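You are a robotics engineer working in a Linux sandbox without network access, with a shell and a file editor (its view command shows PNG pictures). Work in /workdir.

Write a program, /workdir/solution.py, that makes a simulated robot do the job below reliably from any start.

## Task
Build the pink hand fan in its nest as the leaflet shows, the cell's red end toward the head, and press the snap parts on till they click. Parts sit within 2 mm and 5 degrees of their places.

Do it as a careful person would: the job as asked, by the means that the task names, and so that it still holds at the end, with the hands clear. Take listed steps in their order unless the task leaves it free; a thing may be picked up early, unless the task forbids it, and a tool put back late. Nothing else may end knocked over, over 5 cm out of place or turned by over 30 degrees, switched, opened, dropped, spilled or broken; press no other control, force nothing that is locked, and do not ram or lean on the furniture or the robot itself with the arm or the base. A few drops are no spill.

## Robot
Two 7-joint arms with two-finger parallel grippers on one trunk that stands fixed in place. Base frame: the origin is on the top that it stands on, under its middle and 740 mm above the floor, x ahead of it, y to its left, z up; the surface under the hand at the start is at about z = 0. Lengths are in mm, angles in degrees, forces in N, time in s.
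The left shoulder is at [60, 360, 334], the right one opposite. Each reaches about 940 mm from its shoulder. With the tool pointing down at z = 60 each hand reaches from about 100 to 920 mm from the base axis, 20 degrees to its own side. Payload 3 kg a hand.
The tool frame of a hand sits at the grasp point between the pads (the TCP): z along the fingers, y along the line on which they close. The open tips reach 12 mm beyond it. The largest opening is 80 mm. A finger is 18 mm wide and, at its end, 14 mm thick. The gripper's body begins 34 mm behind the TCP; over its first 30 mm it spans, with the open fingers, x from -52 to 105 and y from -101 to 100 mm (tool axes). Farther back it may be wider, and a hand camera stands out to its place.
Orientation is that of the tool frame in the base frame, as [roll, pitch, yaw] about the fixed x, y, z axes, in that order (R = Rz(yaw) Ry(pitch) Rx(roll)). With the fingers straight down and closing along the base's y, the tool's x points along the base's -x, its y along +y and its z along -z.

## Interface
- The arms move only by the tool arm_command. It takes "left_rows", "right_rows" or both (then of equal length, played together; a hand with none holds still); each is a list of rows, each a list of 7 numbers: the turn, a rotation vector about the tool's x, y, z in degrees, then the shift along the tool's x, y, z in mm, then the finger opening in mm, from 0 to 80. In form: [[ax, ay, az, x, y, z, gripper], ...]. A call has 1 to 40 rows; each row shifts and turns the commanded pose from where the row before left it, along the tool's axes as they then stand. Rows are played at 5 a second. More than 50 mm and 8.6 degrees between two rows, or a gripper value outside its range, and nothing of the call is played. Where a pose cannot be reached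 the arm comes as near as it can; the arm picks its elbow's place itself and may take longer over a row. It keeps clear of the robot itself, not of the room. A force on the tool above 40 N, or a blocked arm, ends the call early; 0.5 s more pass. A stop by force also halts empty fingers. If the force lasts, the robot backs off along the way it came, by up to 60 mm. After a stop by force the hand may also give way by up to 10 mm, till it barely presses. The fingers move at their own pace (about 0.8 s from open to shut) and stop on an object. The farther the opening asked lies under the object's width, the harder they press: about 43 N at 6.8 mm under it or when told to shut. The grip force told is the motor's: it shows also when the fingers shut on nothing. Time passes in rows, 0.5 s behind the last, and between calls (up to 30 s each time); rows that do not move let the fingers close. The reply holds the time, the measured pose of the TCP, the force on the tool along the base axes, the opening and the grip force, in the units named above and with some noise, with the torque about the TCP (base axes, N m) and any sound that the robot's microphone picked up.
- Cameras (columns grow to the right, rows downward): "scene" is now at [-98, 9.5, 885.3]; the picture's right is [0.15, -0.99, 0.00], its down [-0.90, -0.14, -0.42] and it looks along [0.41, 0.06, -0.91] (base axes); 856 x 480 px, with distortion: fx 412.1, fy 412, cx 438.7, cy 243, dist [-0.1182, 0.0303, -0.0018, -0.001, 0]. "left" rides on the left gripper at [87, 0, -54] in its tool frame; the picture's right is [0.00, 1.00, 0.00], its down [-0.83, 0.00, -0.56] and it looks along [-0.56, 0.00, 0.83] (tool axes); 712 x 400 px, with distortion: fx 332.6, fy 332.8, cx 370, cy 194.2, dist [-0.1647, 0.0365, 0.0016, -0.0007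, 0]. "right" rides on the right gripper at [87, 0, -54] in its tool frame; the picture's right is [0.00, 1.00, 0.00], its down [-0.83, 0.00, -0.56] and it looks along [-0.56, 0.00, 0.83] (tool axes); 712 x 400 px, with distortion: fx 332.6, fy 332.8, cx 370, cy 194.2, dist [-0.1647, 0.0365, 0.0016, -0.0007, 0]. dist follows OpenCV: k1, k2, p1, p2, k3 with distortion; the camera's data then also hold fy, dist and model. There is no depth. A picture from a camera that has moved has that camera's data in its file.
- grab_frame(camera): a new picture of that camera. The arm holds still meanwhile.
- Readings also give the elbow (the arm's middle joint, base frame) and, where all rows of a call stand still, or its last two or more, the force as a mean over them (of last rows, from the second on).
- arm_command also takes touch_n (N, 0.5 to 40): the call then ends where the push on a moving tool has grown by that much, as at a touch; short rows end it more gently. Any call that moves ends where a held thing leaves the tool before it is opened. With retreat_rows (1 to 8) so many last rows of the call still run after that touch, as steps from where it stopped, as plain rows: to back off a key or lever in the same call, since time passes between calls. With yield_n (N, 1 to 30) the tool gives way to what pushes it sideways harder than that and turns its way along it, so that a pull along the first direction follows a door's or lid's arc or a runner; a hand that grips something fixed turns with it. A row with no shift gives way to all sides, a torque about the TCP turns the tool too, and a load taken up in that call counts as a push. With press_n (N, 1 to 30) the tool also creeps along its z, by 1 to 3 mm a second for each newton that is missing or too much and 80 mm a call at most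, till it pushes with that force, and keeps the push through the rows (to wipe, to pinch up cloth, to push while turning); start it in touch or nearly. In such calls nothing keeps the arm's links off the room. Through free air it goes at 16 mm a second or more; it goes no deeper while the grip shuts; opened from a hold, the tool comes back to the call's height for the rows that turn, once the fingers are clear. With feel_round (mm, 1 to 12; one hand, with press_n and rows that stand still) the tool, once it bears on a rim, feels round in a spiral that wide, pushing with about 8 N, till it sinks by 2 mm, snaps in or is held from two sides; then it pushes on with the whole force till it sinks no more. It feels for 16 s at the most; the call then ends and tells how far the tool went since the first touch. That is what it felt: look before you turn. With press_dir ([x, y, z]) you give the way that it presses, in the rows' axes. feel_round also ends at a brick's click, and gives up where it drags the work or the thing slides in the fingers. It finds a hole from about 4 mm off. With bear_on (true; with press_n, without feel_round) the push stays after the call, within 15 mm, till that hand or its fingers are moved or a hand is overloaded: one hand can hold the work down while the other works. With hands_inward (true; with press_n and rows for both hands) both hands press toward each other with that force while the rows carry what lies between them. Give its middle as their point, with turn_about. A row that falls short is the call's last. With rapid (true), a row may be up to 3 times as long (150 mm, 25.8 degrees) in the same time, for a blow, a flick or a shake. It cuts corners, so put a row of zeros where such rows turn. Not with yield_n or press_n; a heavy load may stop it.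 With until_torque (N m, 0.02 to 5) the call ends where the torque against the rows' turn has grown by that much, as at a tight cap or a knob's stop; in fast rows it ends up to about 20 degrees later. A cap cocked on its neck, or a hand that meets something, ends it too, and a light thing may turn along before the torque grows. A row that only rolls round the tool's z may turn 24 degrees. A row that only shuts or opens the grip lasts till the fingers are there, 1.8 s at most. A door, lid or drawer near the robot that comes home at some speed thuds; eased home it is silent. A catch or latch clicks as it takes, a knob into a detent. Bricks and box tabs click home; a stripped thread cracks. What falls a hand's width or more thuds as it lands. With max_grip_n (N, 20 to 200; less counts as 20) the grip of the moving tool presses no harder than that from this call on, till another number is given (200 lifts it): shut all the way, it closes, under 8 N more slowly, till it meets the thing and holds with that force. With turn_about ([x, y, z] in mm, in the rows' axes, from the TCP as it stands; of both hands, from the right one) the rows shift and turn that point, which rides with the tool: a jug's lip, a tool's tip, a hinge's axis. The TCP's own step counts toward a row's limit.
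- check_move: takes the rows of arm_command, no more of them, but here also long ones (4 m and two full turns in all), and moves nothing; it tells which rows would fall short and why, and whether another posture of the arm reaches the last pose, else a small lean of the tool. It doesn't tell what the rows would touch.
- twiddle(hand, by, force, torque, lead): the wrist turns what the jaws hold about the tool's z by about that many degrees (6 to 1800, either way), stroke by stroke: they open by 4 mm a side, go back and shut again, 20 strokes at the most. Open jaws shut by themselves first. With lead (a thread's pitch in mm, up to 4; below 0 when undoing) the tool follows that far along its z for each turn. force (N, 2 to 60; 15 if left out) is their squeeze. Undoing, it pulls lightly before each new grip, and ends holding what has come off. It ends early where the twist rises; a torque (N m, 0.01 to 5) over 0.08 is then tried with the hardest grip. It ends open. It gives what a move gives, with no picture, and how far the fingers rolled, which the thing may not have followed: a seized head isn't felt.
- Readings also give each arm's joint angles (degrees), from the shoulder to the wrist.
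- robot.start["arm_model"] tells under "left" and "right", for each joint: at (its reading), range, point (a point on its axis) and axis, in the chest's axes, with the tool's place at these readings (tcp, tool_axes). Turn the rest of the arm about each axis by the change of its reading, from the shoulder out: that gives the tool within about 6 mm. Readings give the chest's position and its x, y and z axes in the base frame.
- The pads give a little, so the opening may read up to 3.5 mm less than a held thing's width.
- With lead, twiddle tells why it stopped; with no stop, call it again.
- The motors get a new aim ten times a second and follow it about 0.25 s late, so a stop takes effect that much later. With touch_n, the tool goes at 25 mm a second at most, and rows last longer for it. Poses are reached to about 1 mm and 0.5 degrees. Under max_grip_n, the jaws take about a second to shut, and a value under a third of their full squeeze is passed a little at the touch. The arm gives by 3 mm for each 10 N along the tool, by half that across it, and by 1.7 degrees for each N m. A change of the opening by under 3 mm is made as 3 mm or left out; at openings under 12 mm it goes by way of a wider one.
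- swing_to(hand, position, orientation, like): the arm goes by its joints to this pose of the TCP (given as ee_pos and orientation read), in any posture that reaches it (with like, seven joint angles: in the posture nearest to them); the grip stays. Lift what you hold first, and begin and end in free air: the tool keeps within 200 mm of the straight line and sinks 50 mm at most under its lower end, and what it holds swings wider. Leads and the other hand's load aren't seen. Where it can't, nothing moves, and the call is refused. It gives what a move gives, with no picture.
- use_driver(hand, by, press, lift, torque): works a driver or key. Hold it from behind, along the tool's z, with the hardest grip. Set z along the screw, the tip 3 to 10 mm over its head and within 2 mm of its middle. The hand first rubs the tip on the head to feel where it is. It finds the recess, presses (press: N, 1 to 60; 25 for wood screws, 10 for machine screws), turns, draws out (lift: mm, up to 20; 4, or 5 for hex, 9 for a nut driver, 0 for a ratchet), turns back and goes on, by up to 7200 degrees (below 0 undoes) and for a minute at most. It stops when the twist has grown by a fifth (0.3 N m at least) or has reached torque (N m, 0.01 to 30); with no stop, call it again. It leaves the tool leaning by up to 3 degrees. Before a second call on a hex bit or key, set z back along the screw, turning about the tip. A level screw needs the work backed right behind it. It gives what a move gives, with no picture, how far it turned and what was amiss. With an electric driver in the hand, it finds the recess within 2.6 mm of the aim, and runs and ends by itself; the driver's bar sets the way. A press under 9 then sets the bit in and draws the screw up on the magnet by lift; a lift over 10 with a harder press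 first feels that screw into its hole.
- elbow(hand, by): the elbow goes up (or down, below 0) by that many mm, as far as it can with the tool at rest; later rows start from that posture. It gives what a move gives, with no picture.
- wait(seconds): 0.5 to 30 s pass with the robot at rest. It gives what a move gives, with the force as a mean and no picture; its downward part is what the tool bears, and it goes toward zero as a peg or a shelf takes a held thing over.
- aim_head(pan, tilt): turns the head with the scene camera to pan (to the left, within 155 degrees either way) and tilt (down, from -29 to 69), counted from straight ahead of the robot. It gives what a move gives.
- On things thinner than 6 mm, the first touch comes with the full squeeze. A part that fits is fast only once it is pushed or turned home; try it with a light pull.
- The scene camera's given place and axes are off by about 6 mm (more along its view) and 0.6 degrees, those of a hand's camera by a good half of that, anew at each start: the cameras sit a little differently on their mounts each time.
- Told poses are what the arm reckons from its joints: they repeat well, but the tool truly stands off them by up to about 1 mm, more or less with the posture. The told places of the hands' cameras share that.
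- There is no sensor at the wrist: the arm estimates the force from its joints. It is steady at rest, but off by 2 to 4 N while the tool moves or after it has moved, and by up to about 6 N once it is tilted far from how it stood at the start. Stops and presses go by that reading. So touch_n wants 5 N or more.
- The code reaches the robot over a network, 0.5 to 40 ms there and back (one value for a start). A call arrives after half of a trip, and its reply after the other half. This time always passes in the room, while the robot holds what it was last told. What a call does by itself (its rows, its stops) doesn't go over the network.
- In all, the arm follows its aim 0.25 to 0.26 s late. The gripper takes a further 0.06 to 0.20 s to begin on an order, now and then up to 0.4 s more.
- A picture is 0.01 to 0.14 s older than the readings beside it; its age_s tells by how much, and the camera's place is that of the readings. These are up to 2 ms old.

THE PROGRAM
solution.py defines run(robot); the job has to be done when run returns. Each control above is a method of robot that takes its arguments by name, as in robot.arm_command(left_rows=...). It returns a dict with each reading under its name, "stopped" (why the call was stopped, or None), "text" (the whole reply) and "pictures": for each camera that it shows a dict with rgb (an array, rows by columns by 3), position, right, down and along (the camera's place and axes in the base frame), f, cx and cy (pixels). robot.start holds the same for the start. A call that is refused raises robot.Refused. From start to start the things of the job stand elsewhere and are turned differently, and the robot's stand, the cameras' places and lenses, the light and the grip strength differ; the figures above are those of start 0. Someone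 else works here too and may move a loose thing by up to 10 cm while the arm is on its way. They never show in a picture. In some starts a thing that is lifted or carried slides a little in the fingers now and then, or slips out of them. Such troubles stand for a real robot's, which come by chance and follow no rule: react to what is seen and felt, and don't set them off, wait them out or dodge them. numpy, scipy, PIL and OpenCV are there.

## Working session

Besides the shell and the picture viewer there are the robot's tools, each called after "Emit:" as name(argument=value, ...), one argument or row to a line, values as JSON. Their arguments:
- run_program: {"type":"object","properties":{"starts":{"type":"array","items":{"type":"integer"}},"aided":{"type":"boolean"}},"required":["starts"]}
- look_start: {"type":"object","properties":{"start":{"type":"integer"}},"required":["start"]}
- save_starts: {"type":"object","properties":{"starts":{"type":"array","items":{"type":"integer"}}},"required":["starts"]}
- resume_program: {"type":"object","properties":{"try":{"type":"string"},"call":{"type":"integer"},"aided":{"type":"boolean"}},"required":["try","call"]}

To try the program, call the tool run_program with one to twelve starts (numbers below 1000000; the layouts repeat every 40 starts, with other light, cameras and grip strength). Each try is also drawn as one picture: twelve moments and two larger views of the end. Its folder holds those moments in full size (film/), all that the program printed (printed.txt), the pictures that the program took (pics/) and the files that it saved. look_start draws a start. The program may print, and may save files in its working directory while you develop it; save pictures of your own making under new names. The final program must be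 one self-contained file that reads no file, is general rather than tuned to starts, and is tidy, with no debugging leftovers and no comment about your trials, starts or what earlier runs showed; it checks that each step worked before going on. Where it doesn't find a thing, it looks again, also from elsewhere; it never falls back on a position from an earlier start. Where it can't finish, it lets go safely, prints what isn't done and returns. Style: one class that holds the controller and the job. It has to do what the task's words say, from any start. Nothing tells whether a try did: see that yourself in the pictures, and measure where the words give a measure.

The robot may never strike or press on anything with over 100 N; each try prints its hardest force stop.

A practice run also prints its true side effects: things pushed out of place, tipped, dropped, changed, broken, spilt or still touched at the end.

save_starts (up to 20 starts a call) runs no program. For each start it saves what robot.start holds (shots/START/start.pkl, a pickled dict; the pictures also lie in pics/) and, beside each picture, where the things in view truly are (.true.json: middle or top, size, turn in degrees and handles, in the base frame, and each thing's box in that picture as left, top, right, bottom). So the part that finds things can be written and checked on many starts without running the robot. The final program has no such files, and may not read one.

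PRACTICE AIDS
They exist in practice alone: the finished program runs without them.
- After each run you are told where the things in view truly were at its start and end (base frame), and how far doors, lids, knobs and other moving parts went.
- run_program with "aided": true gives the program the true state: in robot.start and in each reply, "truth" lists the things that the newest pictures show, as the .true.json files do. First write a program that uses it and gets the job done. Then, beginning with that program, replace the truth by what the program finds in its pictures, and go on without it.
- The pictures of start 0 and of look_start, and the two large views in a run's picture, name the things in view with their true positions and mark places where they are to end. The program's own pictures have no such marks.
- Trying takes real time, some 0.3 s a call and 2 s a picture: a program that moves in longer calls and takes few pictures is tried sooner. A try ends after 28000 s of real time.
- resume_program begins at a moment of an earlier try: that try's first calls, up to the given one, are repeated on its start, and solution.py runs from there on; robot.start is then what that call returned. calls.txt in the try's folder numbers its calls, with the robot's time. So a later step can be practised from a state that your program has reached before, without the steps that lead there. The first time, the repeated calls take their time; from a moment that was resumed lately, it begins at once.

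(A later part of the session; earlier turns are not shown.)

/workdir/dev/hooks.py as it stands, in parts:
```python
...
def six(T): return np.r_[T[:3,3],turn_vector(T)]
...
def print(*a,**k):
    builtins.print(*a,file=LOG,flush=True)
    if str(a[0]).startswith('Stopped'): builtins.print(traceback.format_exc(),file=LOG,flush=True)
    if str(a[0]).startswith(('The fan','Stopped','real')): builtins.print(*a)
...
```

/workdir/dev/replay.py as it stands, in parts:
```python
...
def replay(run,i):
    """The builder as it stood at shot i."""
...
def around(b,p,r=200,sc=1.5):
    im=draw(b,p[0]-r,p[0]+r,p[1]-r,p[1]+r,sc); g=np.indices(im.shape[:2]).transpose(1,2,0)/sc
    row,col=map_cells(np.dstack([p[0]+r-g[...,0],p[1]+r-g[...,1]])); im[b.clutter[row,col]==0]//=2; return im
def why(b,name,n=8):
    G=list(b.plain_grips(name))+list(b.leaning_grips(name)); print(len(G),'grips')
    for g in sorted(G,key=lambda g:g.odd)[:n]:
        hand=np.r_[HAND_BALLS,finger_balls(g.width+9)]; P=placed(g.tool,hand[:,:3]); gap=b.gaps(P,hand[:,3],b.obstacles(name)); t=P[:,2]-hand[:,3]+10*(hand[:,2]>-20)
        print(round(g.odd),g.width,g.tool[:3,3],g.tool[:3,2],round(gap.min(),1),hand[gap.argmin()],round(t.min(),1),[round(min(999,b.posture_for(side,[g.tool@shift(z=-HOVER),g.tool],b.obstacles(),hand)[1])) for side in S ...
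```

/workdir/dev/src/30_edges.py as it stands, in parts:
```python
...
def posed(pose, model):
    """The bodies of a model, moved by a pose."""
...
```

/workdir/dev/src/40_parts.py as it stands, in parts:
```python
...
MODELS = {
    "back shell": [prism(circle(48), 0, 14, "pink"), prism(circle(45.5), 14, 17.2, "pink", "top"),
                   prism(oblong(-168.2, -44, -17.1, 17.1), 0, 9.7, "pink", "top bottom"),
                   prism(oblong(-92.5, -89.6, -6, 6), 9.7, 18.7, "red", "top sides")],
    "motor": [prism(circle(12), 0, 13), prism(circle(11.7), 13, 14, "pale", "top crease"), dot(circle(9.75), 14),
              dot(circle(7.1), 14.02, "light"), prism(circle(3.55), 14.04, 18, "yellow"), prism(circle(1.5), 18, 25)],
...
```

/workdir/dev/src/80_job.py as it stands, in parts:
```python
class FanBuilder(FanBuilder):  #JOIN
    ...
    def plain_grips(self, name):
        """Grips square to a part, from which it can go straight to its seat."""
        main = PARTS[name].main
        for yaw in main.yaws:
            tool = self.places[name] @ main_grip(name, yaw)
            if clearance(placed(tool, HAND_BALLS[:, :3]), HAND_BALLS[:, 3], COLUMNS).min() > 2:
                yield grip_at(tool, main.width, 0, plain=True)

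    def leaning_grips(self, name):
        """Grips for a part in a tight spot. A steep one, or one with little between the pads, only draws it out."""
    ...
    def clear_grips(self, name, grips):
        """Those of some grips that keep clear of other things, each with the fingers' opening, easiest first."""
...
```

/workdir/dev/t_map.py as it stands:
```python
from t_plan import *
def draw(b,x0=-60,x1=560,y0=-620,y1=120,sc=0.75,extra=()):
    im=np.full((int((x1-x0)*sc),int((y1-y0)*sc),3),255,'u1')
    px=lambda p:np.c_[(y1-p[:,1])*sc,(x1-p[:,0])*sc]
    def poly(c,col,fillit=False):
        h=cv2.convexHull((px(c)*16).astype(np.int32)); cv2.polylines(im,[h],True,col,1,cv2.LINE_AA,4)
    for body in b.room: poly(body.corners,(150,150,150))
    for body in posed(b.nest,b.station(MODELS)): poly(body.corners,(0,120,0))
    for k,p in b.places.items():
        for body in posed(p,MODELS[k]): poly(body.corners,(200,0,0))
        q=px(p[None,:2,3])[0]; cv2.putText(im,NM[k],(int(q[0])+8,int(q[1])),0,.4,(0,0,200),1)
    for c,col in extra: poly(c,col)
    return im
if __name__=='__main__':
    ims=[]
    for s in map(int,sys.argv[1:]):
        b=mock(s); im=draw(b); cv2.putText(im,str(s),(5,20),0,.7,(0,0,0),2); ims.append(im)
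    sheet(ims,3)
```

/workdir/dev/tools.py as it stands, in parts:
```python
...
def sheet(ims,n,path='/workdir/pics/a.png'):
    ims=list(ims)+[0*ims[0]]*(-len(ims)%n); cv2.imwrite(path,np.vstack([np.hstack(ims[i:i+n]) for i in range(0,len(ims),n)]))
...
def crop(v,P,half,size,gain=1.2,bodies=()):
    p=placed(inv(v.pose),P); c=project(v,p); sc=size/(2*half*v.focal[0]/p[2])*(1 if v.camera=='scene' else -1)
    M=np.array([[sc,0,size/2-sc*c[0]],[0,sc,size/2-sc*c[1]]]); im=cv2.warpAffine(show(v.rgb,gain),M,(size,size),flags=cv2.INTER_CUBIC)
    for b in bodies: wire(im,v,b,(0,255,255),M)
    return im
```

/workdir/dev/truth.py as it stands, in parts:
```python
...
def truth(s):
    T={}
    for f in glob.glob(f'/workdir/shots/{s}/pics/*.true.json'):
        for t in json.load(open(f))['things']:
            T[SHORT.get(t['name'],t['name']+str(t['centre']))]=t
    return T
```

```bash
cd /workdir; cat dev/src/60_class.py
```

```text
# ---------------------------------------------------------------- the controller and the job

class FanBuilder:
    """Drives the two arms and builds the fan."""

    def __init__(self, robot):
        self.robot = robot
        self.state = dict(robot.start)
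        self.opening = {side: 80.0 for side in SIDES}
        self.aim = {}               # where a hand is commanded to be, as far as that is known
        self.trail = {side: [] for side in SIDES}   # postures that each arm has swung from
        self.shunned = {side: [] for side in SIDES}  # postures that the controller would not swing to
        self.bumps = 0
        self.mount = {side: inv(self.tool(side)) @ told_pose(robot.start["pictures"][side]) for side in SIDES}
        self.mount["scene"] = np.eye(4)
        self.gains = {camera: np.ones(3) for camera in self.mount}
        self.nest = None            # pose of the nest
        self.nest_for = {}          # pose of the nest as each arm with a calibrated camera reckons it
        self.fan = shift(z=PLATE)   # pose of the back shell in the nest
        self.room = ROBOT_BODY      # bodies that stay where they are
        self.leaflet = None
        self.flat = footprints()    # map cells on which nothing unknown stands
        self.clutter = None         # distance from each map cell to anything that is not known to be flat
        self.places = {}            # pose of each part that lies loose
        self.misled = []            # names and places that did not stand a closer look
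        self.slipped = set()        # names of parts that have slipped from a hand
        self.built = []             # names of the parts that sit in the fan
        self.barred = []            # sides and tool poses of grips that did not work
        self.clicked = False
        self.held = None            # side, name and pose in the tool of the part in a hand

    # ------------------------------------------------------------ readings and short moves

    def call(self, control, **arguments):
        reply = getattr(self.robot, control)(**arguments)
        self.state.update(reply)
        if control not in ("wait", "grab_frame"):
            self.aim = {}
        self.clicked |= any(word in str(reply.get("heard")) for word in ("snap", "click"))
        return reply

    def tool(self, side):
        rotation = Rotation.from_euler("xyz", self.state[side + "_orientation"], degrees=True)
        return pose_of(self.state[side + "_ee_pos"], rotation.as_matrix())

    def joints(self, side):
        return np.array(self.state[side + "_joint angles"], float)

    def force(self, side):
        return np.array(self.state[side + "_force"], float)

    def rows_to(self, side, goal, step):
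        """Rows that lead straight to a goal, step mm at a time."""
        way = inv(self.aim.get(side, self.tool(side))) @ goal
        rotation = turn_vector(way)
        count = int(np.clip(np.ceil(max(norm(way[:3, 3]) / step, norm(rotation) / 6)), 1, 38))
        return [[*(rotation / count).tolist(), *(way[:3, 3] @ nudge(np.r_[0, 0, 0, rotation * i / count])[:3, :3]
                                                 / count).tolist(), self.opening[side]] for i in range(count)]

    def glide(self, side, goal, step=20.0, **options):
        """Moves a hand in a straight line and tells whether it got there."""
        for _ in range(3):
            reply = self.call("arm_command", **{side + "_rows": self.rows_to(side, goal, step)}, **options)
            if options or "left the tool" not in str(reply["stopped"]):
                break
        miss = inv(goal) @ self.tool(side)
        if not reply["stopped"] and norm(miss[:3, 3]) < 2:
            self.aim[side] = goal @ nudge(0.35 * np.r_[miss[:3, 3], turn_vector(miss)])
        return not reply["stopped"] and norm(miss[:3, 3]) < 4

    def can_glide(self, side, goal):
        return "fall short" not in self.robot.check_move(**{side + "_rows": self.rows_to(side, goal, 20.0)})["text"]

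    def set_fingers(self, side, opening):
        self.opening[side] = float(opening)
        return self.call("arm_command", **{side + "_rows": [[0, 0, 0, 0, 0, 0, self.opening[side]]]})

    # ------------------------------------------------------------ long moves

    def tool_balls(self, side):
        """The hand, its fingers and what it holds, as balls in the tool frame."""
        if not self.held or self.held.side != side:
            return np.r_[HAND_BALLS, finger_balls(self.opening[side])]
        points = np.concatenate([np.r_[body.corners, body.edges[:, 0]] for body in MODELS[self.held.name]])
        points = placed(self.held.pose, points[np.unique((points / 10).round(), axis=0, return_index=True)[1]])
        fingers = finger_balls(self.state[side + "_grip_width"])
        return np.r_[HAND_BALLS, fingers, np.c_[points, np.full(len(points), 3.0)]]

    def obstacles(self, without=None):
        return self.room + self.known_bodies(without)

    def known_bodies(self, without=None):
        """The nest, the fan as far as it is built, and the loose things."""
        bodies = posed(self.nest, self.station(SOLIDS)) if self.nest is not None else []
        return bodies + [body for name, pose in self.places.items() if name != without
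                         for body in posed(pose, MODELS[name])]

    def station(self, models):
        """The nest and what is built in it, in the nest's frame."""
        return NEST + [body for name in self.built for body in posed(self.fan @ PARTS[name].seat, models[name])]

    def gaps(self, centres, radii, bodies):
        """The gap from each ball to the bodies and to what stands, unknown, on the table."""
        gap = clearance(centres, radii, bodies)
        if self.clutter is not None:
            row, column = map_cells(centres)
            gap = np.minimum(gap, np.hypot(self.clutter[row, column], np.maximum(centres[..., 2] - CLUTTER, 0)) - radii)
        return gap

    def posture_for(self, side, poses, bodies, in_tool):
        """The easiest clear posture for the first pose from which rows reach the others, and its cost."""
        found = postures(side, poses[0], 3)
        cost = strain(found) + 0.15 * np.abs(found - self.joints(side)).sum(1)
        for posture in self.shunned[side]:
            cost += 150 * (norm((found - posture)[:, :6], axis=1) < 20)
        for pose in poses[1:]:
            others = postures(side, pose, 3)
            if not len(found) or not len(others):
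                return None, np.inf
            apart = cdist(found, others, w=(0.2, 1, 0.2, 1, 1, 1, 1))
            cost += np.where(apart.min(1) < 35, 0.5 * strain(others[apart.argmin(1)]), np.inf)
        order = np.argsort(cost)[:40]
        centres, radii = arm_balls(side, found[order], in_tool)
        clear = (self.gaps(centres, radii, bodies) > 8) & (clearance(centres, radii, COLUMNS) > 3)
        clear = (clear & ((centres[..., 2] - radii > 50) | (radii < 60))).all(1)
        order = order[clear & np.isfinite(cost[order])]
        return (found[order[0]], cost[order[0]]) if len(order) else (None, np.inf)

    def swing_is_clear(self, side, start, goal, bodies, in_tool):
        """Whether the joints can go evenly from one posture to another without the arm meeting anything."""
        share = np.linspace(0, 1, 5 + int(np.abs(goal - start).max() / 2.5))[:, None]
        path = start + share * (goal - start)
        tcp, axes = link_frames(side, path)[7]
        if norm(tcp - tcp[0] - share * (tcp[-1] - tcp[0]), axis=1).max() > 170:
            return False
        if tcp[:, 2].min() < min(tcp[0, 2], tcp[-1, 2]) - 35 or (self.held and axes[:, 2, 2].max() > -0.5):
            return False
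        centres, radii = arm_balls(side, path, in_tool)
        gap = np.minimum(self.gaps(centres, radii, bodies), centres[..., 2] - radii)
        near_ends = np.minimum(*(gap[end] + 0.1 * norm(tcp - tcp[end], axis=1)[:, None] for end in (0, -1))) - 3
        return (gap > np.maximum(np.minimum(near_ends, 6), np.minimum(near_ends.min(1)[:, None], 18))).all()

    def route(self, side, goal, refused):
        """The quickest row of clear swings to a posture, or None."""
        start, bodies, in_tool = self.joints(side), self.obstacles() + COLUMNS, self.tool_balls(side)
        stations, trail = way_stations(side, start, goal), np.array([start, *self.trail[side][-12:]])
        stations = stations[self.gaps(*arm_balls(side, stations, in_tool), bodies).min(1) > 18]
        trail = trail[self.gaps(*arm_balls(side, trail, in_tool), bodies).min(1) > 6]
        nodes = np.array([start, goal, *stations, *trail])
        cost = 40 + cdist(nodes, nodes)
        if self.held:
            cost += 0.5 * link_frames(side, nodes)[7][0][:, 2]
        for first, second in refused:
            cost[np.ix_(norm(nodes - first, axis=1) < 8, norm(nodes - second, axis=1) < 8)] = np.inf
        checked = set()
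        for _ in range(800):
            before = dijkstra(cost, indices=0, return_predecessors=True)[1]
            if before[1] < 0:
                break
            path = [1]
            while path[0]:
                path.insert(0, before[path[0]])
            for leg in zip(path, path[1:]):
                if leg not in checked and not self.swing_is_clear(side, *nodes[list(leg)], bodies, in_tool):
                    cost[leg] = np.inf
                    break
                checked.add(leg)
            else:
                return nodes[path[1:]]
        return None

    def swing(self, side, goal):
        """Swings an arm to a posture, in shorter legs where the controller finds no way for a long one.

        Returns the last reply, or None where even a short leg is refused.
        """
        pose = tool_at(side, goal)
        angles = Rotation.from_matrix(pose[:3, :3]).as_euler("xyz", degrees=True)
        try:
            return self.call("swing_to", hand=side, position=pose[:3, 3].tolist(), orientation=angles.tolist(),
                             like=goal.tolist())
        except self.robot.Refused:
            start = self.joints(side)
        if norm(np.r_[goal[0] + goal[2] - start[0] - start[2], (goal - start)[[1, 3, 4, 5, 6]]]) < 20:
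            return None
        reply = self.swing(side, (start + goal) / 2)
        moved = norm(self.joints(side) - start) > 3
        return reply if reply is None or reply["stopped"] else self.swing(side, goal) if moved else None

    def travel(self, side, goal):
        """Takes an arm to a posture and tells whether it got there."""
        refused = []
        for _ in range(5):
            hopeless = sum(np.array_equal(station, goal) for _, station in refused) > 1
            path = None if hopeless else self.route(side, goal, refused)
            if path is None:
                return False
            for station in path:
                self.trail[side].append(self.joints(side))
                reply = self.swing(side, station)
                if reply is None:
                    refused.append((self.joints(side), station))
                    self.shunned[side].append(station)
                    break
                if reply["stopped"]:
                    if "left the tool" not in reply["stopped"]:
                        return self.back_off(side)
                    self.call("wait", seconds=1)
                    if self.held and not self.holds():
                        return False
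                    break
            else:
                return True
        return False

    def back_off(self, side):
        """Takes an arm that has met something back the way it came, and gives up the job if that happens again."""
        self.bumps += 1
        self.swing(side, self.trail[side][-1])
        if self.bumps == 2:
            raise RuntimeError("the arms keep meeting something that the cameras did not show")
        return False

    def park(self, side):
        """Folds an arm up, out of the other's way and out of the scene camera's view."""
        return np.abs(self.joints(side) - PARKED).max() < 12 or self.travel(side, PARKED)

    def take_turn(self, side):
        """Parks the other arm."""
        if not self.park(SIDES[1 - SIDES.index(side)]):
            raise RuntimeError("an arm finds no way to its parking place")
        return True

    # ------------------------------------------------------------ pictures

    def snap(self, camera):
        """Takes a picture and returns it as a view."""
        if camera in SIDES:
            self.call("wait", seconds=0.5)
        return self.view_of(camera, self.call("grab_frame", camera=camera)["pictures"][camera])

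    def view_of(self, camera, picture):
        """A picture in even colours, with its camera's pose and lens and with the bodies that cover part of it."""
        rgb = (picture["rgb"] * self.gains[camera]).astype(np.float32)
        mat = rgb[::4, ::4][is_mat(rgb[::4, ::4])]
        if len(mat) > 500:
            rgb *= np.float32(PALETTE["mat"][0][1] / np.median(mat[:, 1]))
        carrier = self.tool(camera) if camera in SIDES else told_pose(picture)
        view = SimpleNamespace(camera=camera, pose=carrier @ self.mount[camera], rgb=rgb,
                               focal=np.array([picture["f"], picture["fy"]]), dist=picture["dist"],
                               centre=np.array([picture["cx"], picture["cy"]]), covers=[])
        if camera in SIDES:
            view.covers = posed(inv(self.mount[camera]), finger_bodies(self.state[camera + "_grip_width"]))
        return view
```

```bash
cd /workdir; cat dev/src/70_calib.py; cat dev/src/40_parts.py | sed -n 95,201p
```

```text
class FanBuilder(FanBuilder):  #JOIN
    def is_hidden(self, point, tool):
        """Whether something in the room stands between a point and the camera of a hand at this pose."""
        return clearance(np.linspace(placed(tool, EYE), point, 30), 3.0, self.room).min() < 0

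    def view_from(self, side, point, distance, yaws):
        """Aims a hand's camera at a point from the easiest of some directions and returns its view, or None."""
        bodies, in_tool, options = self.obstacles(), self.tool_balls(side), []
        for yaw in yaws:
            tool = shift(*point, yaw) @ DOWN @ shift(*-(EYE + distance * GAZE))
            posture, cost = self.posture_for(side, [tool], bodies, in_tool)
            options.append((posture, cost - 30 * (yaw == yaws[0]) + 500 * self.is_hidden(point, tool)))
        for posture, _ in sorted(options, key=lambda option: option[1])[:3]:
            if posture is not None and self.take_turn(side) and self.travel(side, posture):
                return self.snap(side)
        return None

    def look_down_on(self, point, distances):
        """A view of a point from well above, with whichever hand gets there, or None."""
        sides = sorted(self.nest_for, key=lambda side: abs(norm((point - SHOULDER[side])[:2]) - 450))
        views = (self.view_from(side, point, distance, range(0, 360, 45)) for distance in distances for side in sides)
        return next(filter(None, views), None)

    def find_nest(self, view, near, radius):
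        """The pose of the nest in a view, or None. Its plate sets the camera's white balance."""
        fits = [fit_pose([view], self.station(MODELS), pose @ flip, [5, 5, 5, 0.1, 0.1, 3], (8, 5, 3, 2.5))
                for _, pose in spot(view, "nest", near, radius, 2 + radius // 60)
                for flip in (np.eye(4), shift(-120, yaw=180))]
        fit = max(fits, key=lambda fit: fit.count, default=None)
        if fit is None or fit.share < 0.5 or fit.count < 100:
            return None
        spots = np.array([[(x, y, PLATE) for x in range(-170, 50, 6) for y in (-60, -52, -44, -36, 36, 60)]])
        colours, seen = top_view(view, placed(fit.pose, spots))
        plate = np.median(colours[seen], 0)
        self.gains[view.camera] = self.gains[view.camera] * plate[1] / plate
        return fit.pose

    def find_room(self, view):
        """Places the leaflet, the next station's leaflet, and a wall at the mat's far edge and at its left one."""
        yaws = yaw_of(self.nest) + np.arange(-9, 10, 3)
        self.leaflet = match(view, LOOKS["leaflet"], placed(self.nest, (140, 0, 0)), 100, yaws)[0][1]
        colours, seen = top_view(view, map_points(0))
        mat = cv2.erode((is_mat(colours) & seen).astype(np.uint8), np.ones((9, 9))) > 0
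        far, left = placed(inv(self.nest), map_points(0)[mat]).max(0)[:2] + 7
        walls = [prism(oblong(far, 2000, -2000, 2000), 0, 1500), prism(oblong(-2000, 2000, left, 2000), 0, 1500)]
        leaflets = posed(self.leaflet, [solid(tent(5))]) + posed(self.nest @ shift(100, -900), [solid(tent(25))])
        self.room = ROBOT_BODY + posed(self.nest, walls) + leaflets

    def get_bearings(self):
        """Finds the nest and the room with the scene camera, which looks round if it must."""
        view = first = self.view_of("scene", self.robot.start["pictures"]["scene"])
        for pan in (0, 25, -25, 50, None):
            pose = self.find_nest(view, (380, 150, 0), 420)
            if pose is not None:
                break
            if pan is None:
                raise RuntimeError("the nest was not found")
            for side in SIDES:
                self.glide(side, shift(-30, 0, 50) @ self.tool(side))
            self.call("aim_head", pan=pan, tilt=62)
            view = self.snap("scene")
        if view is not first:
            self.call("aim_head", pan=0.6 * bearing(pose[:3, 3]), tilt=64)
            view = self.snap("scene")
        self.nest = shift(*pose[:2, 3], 0, yaw_of(pose))
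        self.find_room(view)
        self.carve(view)

    def rise(self, side):
        """Lifts a hand above the leaflet's top edge; fingers that are close to its sheet first follow its slope."""
        fingers = finger_balls(self.opening[side])
        if clearance(placed(self.tool(side), fingers[:, :3]), fingers[:, 3], posed(self.leaflet, [solid(tent(0))])).min() < 35:
            self.glide(side, shift(*self.leaflet[:3, :3] @ (14, 0, 40)) @ self.tool(side), 5, touch_n=7)
        if self.tool(side)[2, 3] < 320:
            self.glide(side, shift(z=330 - self.tool(side)[2, 3]) @ self.tool(side))

    def calibrate(self, side):
        """Finds how a hand's camera sits on its mount from views of the nest from several sides."""
        nest, views = self.nest, []
        for x, distance, yaws in ((-55, 250, (0, 30, -30)), (10, 165, (-90, -60, -30)), (-130, 165, (-90, -60, -120)),
                                  (-130, 165, (90, 60, 120)), (10, 165, (90, 60, 30))):
            view = self.view_from(side, placed(nest, (x, 0, PLATE)), distance, yaws)
            if view and not views:
                seen = self.find_nest(view, nest[:3, 3], 50)
                nest = nest if seen is None else shift(*seen[:2, 3], 0, yaw_of(nest))
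            views += [view] if view else []
        if len(views) < 3:
            return
        cameras = [inv(view.pose) @ nest for view in views]

        def poses_for(numbers):
            return [inv(nudge(numbers[:6])) @ camera @ nudge(numbers[6:12]) @ shift(*offset)
                    for camera, offset in zip(cameras, numbers[12:].reshape(-1, 3))]

        spread = np.r_[5, 5, 5, 0.5, 0.5, 0.5, 8, 8, 0.02, 0.01, 0.01, 2, np.full(3 * len(views), 0.06)]
        numbers, share, _ = fit_edges(views, NEST, poses_for, spread, (24, 16, 10, 6, 4, 3, 2.5, 2.5))
        if share > 0.5:
            self.mount[side] = self.mount[side] @ nudge(numbers[:6])
            self.nest = self.nest_for[side] = nest @ nudge(numbers[6:12])

    # ------------------------------------------------------------ finding the parts

    def carve(self, view):
        """Adds what a view shows of bare mat and known things to the map of where nothing unknown stands."""
        points = map_points(0)
        colours, seen = top_view(view, points)
        if view.camera in SIDES:
            seen &= norm(points - view.pose[:3, 3], axis=-1) < 3 * view.pose[2, 3]
        self.flat |= seen & (is_mat(colours) | silhouette(view.pose[:3, 3], self.known_bodies(), 12))
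        unknown = cv2.morphologyEx((~self.flat).astype(np.uint8), cv2.MORPH_OPEN, np.ones((5, 5)))
        self.clutter = CELL * cv2.distanceTransform(1 - unknown, cv2.DIST_L2, 5)

    def note_parts(self, view, names, near, radius):
        """Enters the things that a view shows by their colours."""
        view = SimpleNamespace(**vars(view))
        leaflet = posed(inv(view.pose) @ self.leaflet, [solid(tent(8))])
        view.covers = view.covers + leaflet * bool((leaflet[0].corners[:, 2] > 0.5 * norm(leaflet[0].corners, axis=1)).all())
        for name in names:
            taken = [] if name in PARTS and PARTS[name].rides else self.known_bodies()
            centre = np.concatenate([body.corners for body in MODELS[name]]).mean(0) * (1, 1, 0) + (0, 0, 2)
            options = [(score * 0.6 ** sum(other == name and norm(place - pose[:3, 3]) < 25 for other, place in self.misled),
                        pose) for score, pose in spot(view, name, near, radius)
                       if clearance(placed(pose, centre)[None], 0.0, taken + self.room)[0] > 0]
            score, pose = max(options, key=lambda option: option[0], default=(0, None))
            if score > (PARTS[name].least if name in PARTS else 0.6):
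                self.places[name] = pose

    def survey(self):
        """Looks over the table with both arms parked, and starts a new list and map of what lies on it."""
        for side in SIDES:
            self.park(side)
        view = self.snap("scene")
        seen = self.find_nest(view, self.nest[:3, 3], 50)
        if seen is not None and self.nest_for:
            self.mount["scene"] = self.mount["scene"] @ inv(view.pose) @ self.nest @ inv(seen) @ view.pose
        view = self.view_of("scene", self.state["pictures"]["scene"])
        self.find_room(view)
        self.places, self.flat = {}, footprints() | silhouette((0, 0, 1e6), self.room[len(ROBOT_BODY):], 14)
        wanted = ["back shell", "front guard", "rotor", "badge", "handle shell", "cell rest", "clamp ring", "motor",
                  "push button", "cell", "switch board"]
        self.note_parts(view, [name for name in wanted if name not in self.built], placed(self.nest, (-110, 0, 0)), 520)
        self.carve(view)

    def search(self, name):
        """Looks for a part that is not on the list: with the scene camera, then from above with the hands."""
        self.survey()
        missed = [place for other, place in self.misled if other == name]
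        first = missed[:2] + [placed(self.nest, (-60, 0, 0))] * (name in self.slipped)
        spots = [placed(self.nest, (x, y, 0)) for x in (-330, -130, 60, 230) for y in (-380, -150, 150, 380)
                 if x < 100 or abs(y) > 200]
        while name not in self.places and spots:
            hidden = map_points(0)[~self.flat][::20]
            unseen = [(norm(hidden - point, axis=1) < 130).sum() for point in spots]
            point = first.pop(0) if first else spots.pop(int(np.argmax(unseen)))
            view = self.look_down_on(point, (300, 220))
            if view:
                missing = [other for other in PARTS if other not in self.places and other not in self.built]
                self.note_parts(view, missing, point, 260)
                fit = None if name in self.places else self.identify(view, name, shift(*point), 200)
                if fit and fit.share > 0.7 and all(norm(place - fit.pose[:3, 3]) > 25 for place in missed):
                    self.places[name] = fit.pose
                self.carve(view)
        if name not in self.places and missed:
            self.misled = [entry for entry in self.misled if entry[0] != name]
            self.survey()
        return name in self.places

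    def fit_part(self, view, name, guess):
        """Fits a part's edges from a rough pose: flat on the mat or, where that suits them better, raised or leaning."""
        model, yaw = MODELS[name], 6 if name in TURNS else 0.01
        guesses = [guess @ shift(yaw=angle) for angle in range(0, 360, {"handle shell": 180, "switch board": 90}.get(name, 360))]
        flat = max((fit_pose([view], model, shift(*start[:2, 3], 0, yaw_of(start)), [5, 5, 0.02, 0.01, 0.01, yaw],
                             (*first, 5, 3, 2.5)) for start in guesses for first in ((8,), (20, 12, 8))),
                   key=lambda fit: fit.count)
        if flat.share > 0.5 and not (PARTS[name].rides or name in self.slipped or guess[2, 3] > 2):
            return flat
        toward = (view.pose[:3, 3] - guess[:3, 3]) / view.pose[2, 3]
        leans = [np.eye(4), turn(1, 18), turn(1, -18)] + [turn(0, 18), turn(0, -18)] * (name != "cell")
        spread = [5, 5, 5, 0.01 if name == "cell" else 10, 10, yaw]
        free = max((fit_pose([view], model, shift(*toward * rise) @ start @ lean, spread, (12, 8, 5, 3, 2.5, 2.5))
                    for start in (flat.pose, *guesses) for rise in (0, 10) for lean in leans), key=lambda fit: fit.count)
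        askew = free.pose[2, 3] > 2 or tilt_of(free.pose) > 6
        return free if askew and free.count > 1.1 * flat.count else flat

    def fit_toppled(self, view, name, guess):
        """The fit of a part that lies on its side or upside down near a rough pose, or None if it looks upright."""
        model, mark = TOPPLES[name].model, TOPPLES[name].mark
        camera, middle, fits = view.pose[:3, 3], model[0].corners.mean(0), []
        ray, floor = placed(guess, middle) - camera, guess[2, 3] - grounded(guess, model)[2, 3]
        for rest in TOPPLES[name].rests:
            rest = shift(*-placed(rest, middle)[:2]) @ rest
            point = camera + ray * (floor + placed(rest, middle)[2] - camera[2]) / ray[2]
            same = PARTS[name].round and abs(rest[2, 2]) > 0.99
            for yaw in yaw_of(guess) + np.arange(0, 360, 360 if same else 30):
                fits.append(fit_pose([view], posed(rest, model), shift(*point[:2], floor, yaw),
                                     [5, 5, 3 if floor > 2 else 0.6, 0.01, 0.01, 15], (14, 8, 5, 3, 2.5)))
                fits[-1].pose = fits[-1].pose @ rest
        best = max(fits, key=lambda fit: fit.count * fit.share ** (1 if name == "motor" else 2))
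        best.share /= TOPPLES[name].plain
        if mark:
            normal, sight = unit(mark.corners.mean(0) - middle), unit(placed(best.pose, middle) - camera)
            ways = best.pose, best.pose @ shift(z=2 * middle[2]) @ turn(0, 180)
            shown, hidden = sorted(ways, key=lambda pose: pose[:3, :3] @ normal @ sight)
            if abs(best.pose[:3, 2] @ sight) > 0.45:
                best.pose = shown if shows(view, *posed(inv(view.pose) @ shown, [mark])) > 0.25 else hidden
            elif is_toppled(guess):
                best.pose = max(ways, key=lambda pose: pose[:3, 2] @ guess[:3, 2])
        return best if is_toppled(best.pose) and best.share > 0.5 else None

    def depth_in_plate(self, name, pose, height):
        """How far the point at some height under a part's middle lies inside the nest's plate."""
        point = placed(pose, (PARTS[name].main.x, 0, 0)) + (0, 0, height)
        return -clearance(point[None], 0.0, posed(self.nest, NEST[:1]))[0]

    def identify(self, view, name, believed, radius):
        """The best fit of a part's edges at its likely places round a pose, or None.

        A part that has slipped from a hand is also sought on top of the nest and the fan, and toppled.
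        """
        fit = self.fit_toppled(view, name, believed) if is_toppled(believed) else None
        if fit and fit.share > 0.6:
            return fit
        leads = spot(view, name, believed[:3, 3] * (1, 1, 0), radius, 2)
        for height in range(10, 51, 8) if name in self.slipped else ():
            leads += [lead for lead in spot(view, name, placed(self.nest, (-60, 0, height)), 130, 1)
                      if self.depth_in_plate(name, lead[1], 5 - height) > -10]
        if name in self.slipped & set(TOPPLES) and TOPPLES[name].look:
            leads += match(view, TOPPLES[name].look, believed[:3, 3] * (1, 1, 0), radius, [0], 2)
        leads.sort(key=lambda lead: -lead[0])
        close = sum(score > 0.85 * leads[0][0] for score, _ in leads[:3])
        hunch = match(view, LOOKS[name], believed[:3, 3], 2, [yaw_of(believed)])
        rated = []
        for group in (leads[:close] + hunch, leads[close:3]):
            for score, guess in (lead for lead in group if lead[0] > 0.5 * PARTS[name].least):
                fit = self.fit_part(view, name, guess)
                toppled = self.fit_toppled(view, name, guess) if name in self.slipped & set(TOPPLES) else None
                fit = toppled if toppled and (tilt_of(fit.pose) < 1 or toppled.share > fit.share - 0.25) else fit
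                if fit.share > 0.4 and fit.count > 20 and self.depth_in_plate(name, fit.pose, 2.5) < 1:
                    if fit.share > 0.75:
                        return fit
                    rated.append((score * fit.share ** 2, fit))
            if rated:
                return max(rated, key=lambda option: option[0])[1]
        return None

    def examine(self, view, name):
        """Measures a part, and the things round it, in a hand's view. A part that isn't there leaves the list.

        Tells whether the measure is sure: a good fit, or one that bears out what was believed.
        """
        believed = self.places.pop(name)
        for other, pose in self.places.items():
            if tilt_of(pose) < 1 and in_sight(view, placed(inv(view.pose), pose[:3, 3]), 20):
                fit = fit_pose([view], MODELS[other], pose, [4, 4, 0.02, 0.01, 0.01, 3 if other in TURNS else 0.01])
                if fit.share > 0.6 and fit.count > 25:
                    self.places[other] = fit.pose
        fit, steady = self.identify(view, name, believed, 130), False
        if fit:
            change = inv(believed) @ fit.pose
            turned = abs(wrapped(yaw_of(change), 360 if name == "handle shell" else TURNS.get(name, (1,))[0]))
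            steady = norm(change[:3, 3]) < 3.5 and max(turned, tilt_of(change)) < 6
        if steady or (fit and fit.share > 0.5):
            self.places[name] = fit.pose
        else:
            self.misled.append((name, believed[:3, 3]))
        self.carve(view)
        return name in self.places and (steady or fit.share > 0.7)
             *(("", placed(shift(x, 0, 9) @ turn(1, 90), level(circle(9), 0))) for x in (-32.3, 32.5))],
    "switch board": [patch("green", oblong(-20, 12, -12, 12), 0, 1.6), patch("black green grey", oblong(-6, 6, -6, 6), 2, 9),
                     patch("white grey", circle(2.5), 10, 19)],
    "handle shell": [patch("pink", oblong(-59.5, 59.5, -17, 17), 0, 17)],
    "push button": [patch("white grey black", circle(7.5), 0, 9), patch("white grey", circle(6), 8, 9)],
}
# After what turn a thing looks the same again, and in what steps it is sought.
TURNS = {"nest": (360, 10), "cell rest": (180, 10), "back shell": (360, 8), "rotor": (60, 10), "cell": (360, 15),
         "switch board": (360, 20), "handle shell": (180, 10)}


def tent(margin):
    """The leaflet, with its origin under the middle of its lower edge."""
    return np.array([[x, y, z] for y in (-210 - margin, 210 + margin)
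                     for x, z in ((-margin, 0), (193, 0), (92 - margin, 266 + margin), (104, 266 + margin))], float)


LOOKS["leaflet"] = [("", tent(0)), (" ".join(("white", "grey", "black", "pink", "gold", "brass", "yellow")),
                                    np.array([[x, y, z] for y in (-210, 210) for x, z in ((0, 0), (14, 40))], float))]
# The rest's saddles and ribs are entered for both ways in which its plate may lie.
CELL_REST = [prism(oblong(-50, 50, -45, 45), 0, 5, "pale", "top"),
             *(prism(oblong(x - 13, x + 13, y - half, y + half), 5, 18) for x in (25, -25)
               for y, half in ((23.5, 3.5), (0, 7), (-23.5, 3.5)))]


FOOT = np.r_[circle(72)[::6], [(4, 96), (4, -96), (-150, 72), (-150, -72)]]
ARM_BASE = [solid(np.r_[level(FOOT, 0), level(FOOT, 8), level(circle(58)[::5], 142), level(oblong(-140, 0, -55, 55), 100)]),
            solid(np.r_[level(circle(58)[::5], 142), level(oblong(-55, 55, -130, 130), 290),
                        level(oblong(-55, 55, -130, 130), 395)])]
ROBOT_BODY = [prism(circle(54), 0, 47), prism(oblong(-45, 45, -36, 36), 47, 87), prism(oblong(-130, 76, -28, 28), 87, 110),
              prism(circle(21), 0, 860, pose=shift(z=60) @ turn(1, -6.5)),
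              *(body for side in SIDES for body in posed(shift(*SHOULDER[side][:2]), ARM_BASE))]
# The controller lets no hand but its fingers come inside these.
COLUMNS = [prism(circle(103, *SHOULDER[side][:2])[::4], 0, 400) for side in SIDES]

ANY, ACROSS, LENGTHWISE = range(0, 360, 20), (0, 180), (90, 270)


def hold(width, tips, top, x=0, yaws=ACROSS):
    """A way to hold a part: the width between the pads, how low the fingertips go, how high the part is there,
    the place along the part and the yaws of the hand."""
    return SimpleNamespace(width=width, tips=tips, top=top, x=x, yaws=yaws)


def part(seat, least, main, *spare, turns=(0,), snaps=0, thumb=(0, 0), rides=False, shy=0, jolts=False):
    """How a part is handled.

    seat: x and z of its place in the back shell. turns: the yaws at which it may go there.
    least: the lowest colour score worth a closer look. rides: whether it is apt to lie on other things.
    main: the hold that serves to fit it. spare: holds that only get it out of a tight spot.
    snaps: how far it stands proud of its seat before it clicks in, if it does.
    thumb: height of its top and the opening of the fingers that press on it.
    shy: how far from the fan's head it keeps while it comes down past it.
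    jolts: whether it is let go before it is pressed home, so that its click doesn't jolt the loose board.
    """
    return SimpleNamespace(seat=shift(seat[0], 0, seat[1]), least=least, main=main, spare=spare or [main], turns=turns,
                           round=len(turns) > 1, snaps=snaps, thumb=thumb, rides=rides, shy=shy, jolts=jolts)


# In the order of the leaflet.
PARTS = {
    "back shell": part((0, 0), 0.4, hold(34.3, 1.5, 9.7, -66), *(hold(34.3, 1, 9.7, x) for x in (-66, -90, -115))),
    "motor": part((0, 3), 0.5, hold(24, 6.8, 14, yaws=ANY), *(hold(24, tips, 14, yaws=ANY) for tips in (1, 5)), turns=ANY),
    "clamp ring": part((0, 9), 0.52, hold(34, 1.5, 10, yaws=ANY), hold(34, 0.5, 10, yaws=ANY),
                       turns=ANY, snaps=1.5, thumb=(10, 14)),
    "rotor": part((0, 20), 0.55, hold(25, 8.3, 14, yaws=ANY), turns=range(0, 360, 60), snaps=1.5, thumb=(14, 0)),
    "front guard": part((0, 14), 0.53, hold(28, 24.8, 32, yaws=ANY), turns=ANY, snaps=1.5, thumb=(32, 0)),
    "badge": part((0, 38), 0.68, hold(36, 2, 10, yaws=ANY), hold(36, 0.5, 10, yaws=ANY),
                  turns=ANY, snaps=1.5, thumb=(10, 0)),
    "cell": part((-126.6, 4.6), 0.42, hold(18, 6.5, 13),
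                 *(hold(18, tips, 13, x) for tips in (1.5, 6.5) for x in (0, 12, -12, 23, -23)),
                 *(hold(65, tips, 18, yaws=LENGTHWISE) for tips in (3, 11.5)), snaps=5.2, thumb=(18, 0), rides=True),
    "switch board": part((-68, 14), 0.3, hold(12, 3, 9.3), hold(12, 2.5, 9.3, yaws=range(0, 360, 90)),
                         hold(6, 10.5, 18.8, yaws=ANY), rides=True),
    "handle shell": part((-108.5, 10.2), 0.55, hold(34, 4, 17.4),
                         *(hold(34, tips, 17.4, x) for tips in (2, 11.5) for x in (0, 25, -25, 45, -45)),
                         snaps=1.5, thumb=(17, 0), shy=2.5, jolts=True),
    "push button": part((-68, 28), 0.62, hold(15, 2, 9, yaws=ANY), hold(15, 0.3, 9, yaws=ANY),
                        turns=ACROSS, snaps=1.5, thumb=(9, 0)),
}
MODELS["cell rest"] = CELL_REST
# What fingers have to keep clear of: the back shell's head is a bowl.
SOLIDS = {**MODELS, "back shell": [prism(circle(48), 0, 4), *MODELS["back shell"][2:],
                                   *(prism(sector(46, 48, a, a + 45), 0, 17.2) for a in range(0, 360, 45))]}
HOVER = 50.0        # how far above a grip or a seat the hand stops to look


def main_grip(name, yaw):
    """The tool's pose, in a part's frame, for the hold that serves to fit it."""
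    main = PARTS[name].main
    return shift(main.x, 0, main.tips, yaw) @ DOWN @ shift(z=-TIP)


def grip_at(tool, width, odd, plain=False, drawn=None, sweep=0, openings=None, rest=np.eye(4)):
    """A pose of the tool at a part of some width, and how odd a way to take it that is.

    plain: whether it is the hold that serves to fit the part. drawn: where the hand draws the part to and lets go.
    sweep: how far to one side of the part the hand stands, if it only sweeps it to its middle.
    openings: how wide the fingers may be on the way down. rest: the part's pose over a spot where it is set down.
    """
    return SimpleNamespace(tool=tool, width=width, odd=odd, plain=plain, drawn=drawn, sweep=sweep, rest=rest,
                           openings=openings or [width + 15, width + 9])


def outward(point):
    """The level way from the axis of the nearer arm's base to a point."""
    return min(((point - SHOULDER[side]) * (1, 1, 0) for side in SIDES), key=norm)
```

View /workdir/runs/041_start1022/film/11_230s.png

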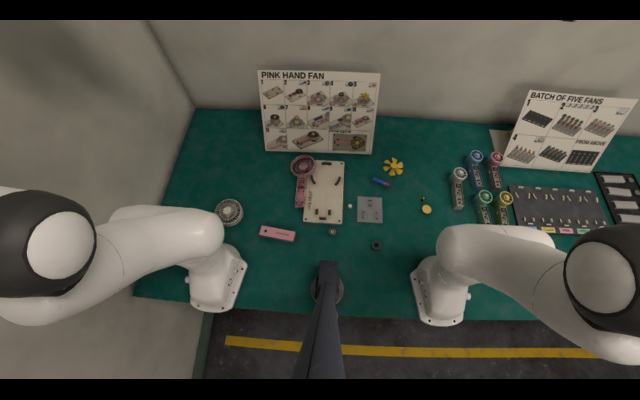

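```bash
cd /workdir/dev; cat > /tmp/t.py <<'E'
from replay import *
b,S=replay('041_start1022',-1)
print(six(b.places['back shell']), six(b.nest), six(inv(b.nest)@b.places['back shell']))
why(b,'back shell',12)
n='back shell'
print(len(b.clear_grips(n,b.plain_grips(n))),len(b.clear_grips(n,b.leaning_grips(n))))
v=S[-1]; a=crop(v,b.places[n][:3,3]+(-50,0,0),130,500,bodies=posed(b.places[n],MODELS[n]))
b,S=replay('041_start1021',-1)
n='cell'
print(six(b.places['cell']), {k:p[:2,3] for k,p in b.places.items()})
why(b,'cell',12)
print(len(b.clear_grips(n,b.plain_grips(n))),len(b.clear_grips(n,b.leaning_grips(n))))
print([ (v.camera,v.tag) for v in S[-5:]])
v=S[-1]; c=crop(v,b.places[n][:3,3],200,500,bodies=posed(b.places[n],MODELS[n]))
sheet([a,c,cv2.resize(around(b,b.places[n][:3,3]),(500,500))],3)
E
cp /tmp/t.py t_tmp.py; python t_tmp.py; head -30 ../runs/041_start1021/log.txt | cut -c1-250
```

```text
[446.   116.75   7.46  -8.88   0.14   0.89] [413.08  29.88   0.    -0.     0.01   0.07] [33.04 86.82  7.47 -8.88  0.13  0.81]
110 grips
0 34.3 [380.03 117.85  21.23] [-0.   -0.15 -0.99] 0.6 [ -6.   -32.65   9.2    3.  ] 14.1 [69, 49]
0 34.3 [380.03 117.85  21.23] [-0.   -0.15 -0.99] 0.6 [ 6.   32.65  9.2   3.  ] 14.1 [87, 58]
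27 34.3 [380.01 115.89  20.88] [ 0.  0. -1.] -1.3 [  6.   -32.65   9.2    3.  ] 18.7 [43, 43]
27 34.3 [380.01 115.89  20.88] [-0. -0. -1.] -1.3 [-6.   32.65  9.2   3.  ] 18.7 [59, 54]
44 34.3 [382.55 115.93  22.28] [-0.21 -0.   -0.98] -1.0 [ -6.   -32.65   9.2    3.  ] 19.0 [51, 51]
44 34.3 [382.55 115.93  22.28] [-0.21 -0.   -0.98] -1.0 [ 6.   32.65  9.2   3.  ] 19.0 [71, 66]
45 34.3 [377.48 115.85  22.28] [ 0.21  0.   -0.98] -1.0 [-6.   32.65  9.2   3.  ] 19.0 [102, 77]
45 34.3 [377.48 115.85  22.28] [ 0.21  0.   -0.98] -1.0 [  6.   -32.65   9.2    3.  ] 19.0 [88, 74]
51 34.3 [356.02 115.53  20.97] [ 0.  0. -1.] -1.2 [  6.   -32.65   9.2    3.  ] 18.8 [44, 44]
51 34.3 [356.02 115.53  20.97] [-0. -0. -1.] -1.2 [-6.   32.65  9.2   3.  ] 18.8 [59, 54]
68 34.3 [358.55 115.57  22.36] [-0.21 -0.   -0.98] -0.9 [ -6.   -32.65   9.2    3.  ] 19.1 [53, 53]
68 34.3 [358.55 115.57  22.36] [-0.21 -0.   -0.98] -0.9 [ 6.   32.65  9.2   3.  ] 19.1 [73, 67]
0 0
  swing left [421. 325.  92.] [ 12.   2.  -6. 163.   1.  16.  95.] [ 14.   0. -13.  -0.   1.   0.  -0.] None
calib left [ 86.05   0.21 -57.08 -26.98 -26.64  86.64] [412.84 329.95  -0.05] [1.05 1.   1.03] 32.9
calib right [ 87.15   1.95 -56.24 -26.89 -27.2   87.21] [413.22 329.3   -0.08] [0.98 1.   1.08] 64.3
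survey 37 shell(377,529) guard(449,701) rotor(567,43) badge(121,169) rest(289,163) ring(61,81) motor(341,47) button(133,69) board(281,409)
 handy? switch board [281. 409.] 140 None
--- move aside switch board {}
 grip switch board ('left', 295, 'aside', 21, 0, 28, '', '', '', [-16, 3, 6, 163, -7, 42, -3]) 3.7
 fit switch board [277.44 400.82   8.31] -136 tilt 22 0.95 84
 grip switch board ('left', 230, 'aside', 27, -136, 22, '', '', '', [-43, 22, -1, 151, -144, -28, -33]) 0.1
 fit switch board [276.83 400.29   8.94] -137 tilt 24 0.78 65
 grip switch board ('left', 208, 'aside', 27, -137, 24, '', '', '', [-47, 24, 6, 147, -152, -30, -23]) 0.1
 take True 52 11.2 32.9
 handy? switch board [388. 154.] -45 ('right', 100, np.True_)
  REFUSED swing_to left [350. 327.  92.] [-35, 23, -7, 149, -144, -32, -32] [26, 2, -32, 160, -136, -4, 41] it found no way there; nothing
 lower 0.2 [[0.4, -0.2, -0.1], [0.3, -0.1, 0.4], [0.4, -0.1, 8.2]] [-0.4  0.2  0.2] 60
 aside switch board True [388.31 154.23 -45.34]
===== back shell 62 124.0
 grip back shell ('left', 397, 'direct', 49.3, -2, 0, '', '', '', [58, 24, -72, 165, 73, 23, -87]) 0.1
  route left [307. 530.  64.] 2 0 1.3
 fit back shell [373.7  528.26   0.03] -2 tilt 0 0.97 139
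 grip back shell ('left', 350, 'direct', 49.3, -2, 0, '', '', '', [58, 24, -72, 165, 73, 24, -87]) 0.1
 gripped [ 0.01  0.02 -0.11  0.17] ('TRUE', [-4.9, 0.3, 3.7], 0, 0)
 take True 76 33.3 32.7
 slide True [-0.  0.  0.] [0.86 0.86 0.86 0.86] ('TRUE', [-5.8, -0.5, 3.6], 0, 0)
 fan [-0.17 -0.09  0.13 -0.02] [0. 0. 0.]
 lower 0.1 [[0.3, 0.1, -0.0], [0.1, 0.1, -0.1], [0.4, 0.0, 3.1]] [-1.1  1.   0.6] 85
 press False -0.0/3 -0.1/6 -0.2/11 -0.3/12 -0.3/18 -0.3/1 [0.66 0.43]
 insert True ([353.0, 330.0, 20.0], [10.0, 30.0], -90.0, 0)
===== motor 93 168.9
 grip motor ('right', 86, 'direct', 39, 60, 0, '', '', '', [56, 20, -1, 138, 1, 22, -5]) 1.3Traceback (most recent call last):
  File "/workdir/dev/t_tmp.py", line 10, in <module>
    print(six(b.places['cell']), {k:p[:2,3] for k,p in b.places.items()})
              ~~~~~~~~^^^^^^^^
KeyError: 'cell'
```

View /workdir/pics/a.png

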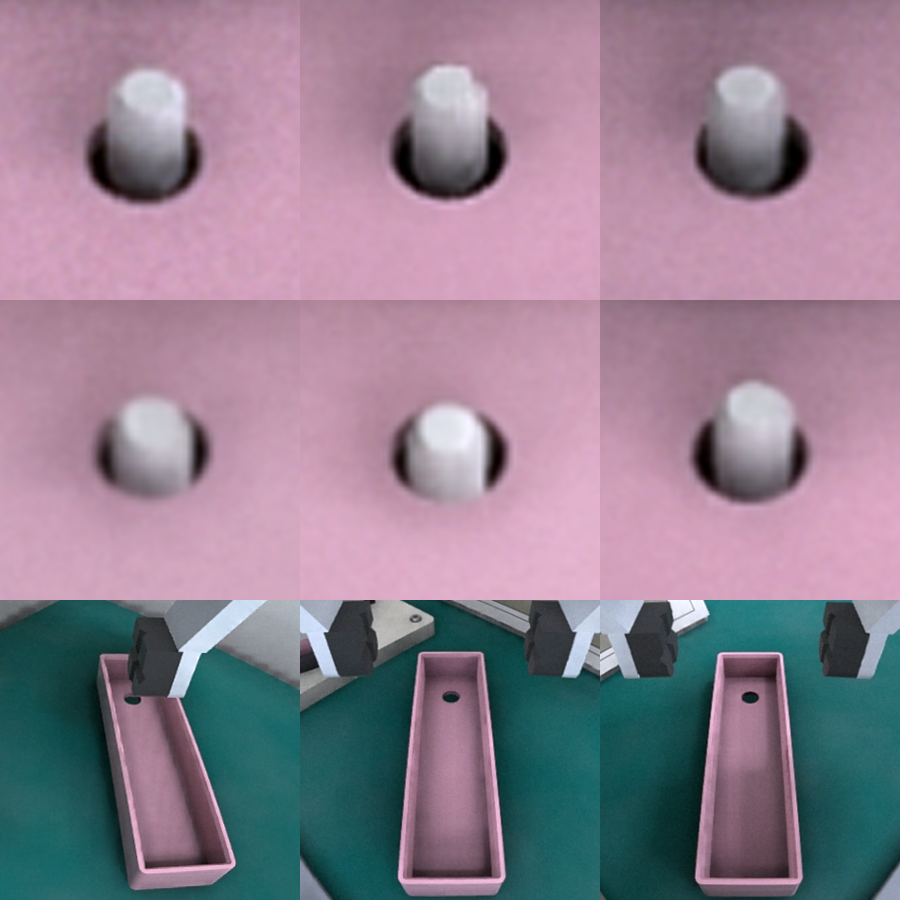

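```bash
cd /workdir/dev; cat > t_tmp.py <<'E'
from replay import *
b,S=replay('041_start1022',-1)
n='back shell'
v=S[-1]; a=crop(v,b.places[n][:3,3]+(-50,0,0),130,500,bodies=posed(b.places[n],MODELS[n]))
b,S=replay('041_start1021',-1)
print([ (v.camera,v.tag,v.time) for v in S[-6:]])
v=S[-1]; print(v.truth['cell']); print([ (u.time,u.truth['cell']['centre']) for u in S[::4] if 'cell' in u.truth])
print({k:p[:2,3] for k,p in b.places.items()})
P=np.array([137,492,9.])
c=crop(v,P,200,500)
u=[u for u in S if u.camera=='scene'][-1]
sheet([a,c,crop(u,P,200,500),cv2.resize(around(b,P),(500,500))],2)
E
python t_tmp.py; grep -n "cell" ../runs/041_start1021/calls.txt | head -3; tail -22 ../runs/041_start1021/calls.txt | cut -c1-200
```

```text
[('right', 'hover badge', 401.5), ('right', 'hover badge', 405.3), ('right', 'gripped badge', 414.2), ('right', 'over badge', 420.3), ('scene', 'scene', 446.4), ('left', 'scene', 455.8)]
{'name': 'rechargeable cell', 'centre': [137.0, 492.0, 9.0], 'size': [18.0, 65.0, 18.0], 'yaw': 134.0, 'tilt': 0, 'foot_top_z': [0.0, 18.0]}
[(43.3, [137.0, 492.0, 9.0]), (64.3, [137.0, 492.0, 9.0]), (136.7, [137.0, 492.0, 9.0]), (191.3, [137.0, 492.0, 9.0]), (263.2, [137.0, 492.0, 9.0]), (314.2, [137.0, 492.0, 9.0]), (371.3, [137.0, 492.0, 9.0]), (414.2, [137.0, 492.0, 9.0])]
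{'cell rest': array([289.22, 165.46]), 'push button': array([135.22,  69.46]), 'switch board': array([391.22, 155.46])}
311 431.2 s arm_command
312 431.9 s arm_command
313 432.6 s arm_command
314 433.4 s arm_command
315 434.1 s arm_command
316 434.8 s arm_command
317 435.6 s arm_command
318 436.3 s arm_command
319 437.0 s arm_command
320 437.8 s arm_command
321 438.5 s arm_command
322 440.3 s arm_command
323 441.9 s arm_command
324 444.0 s swing_to
325 446.4 s swing_to
326 446.4 s grab_frame
327 452.0 s swing_to
328 454.8 s swing_to
329 455.8 s wait
330 455.8 s grab_frame
331 460.1 s swing_to
332 461.6 s swing_to
```

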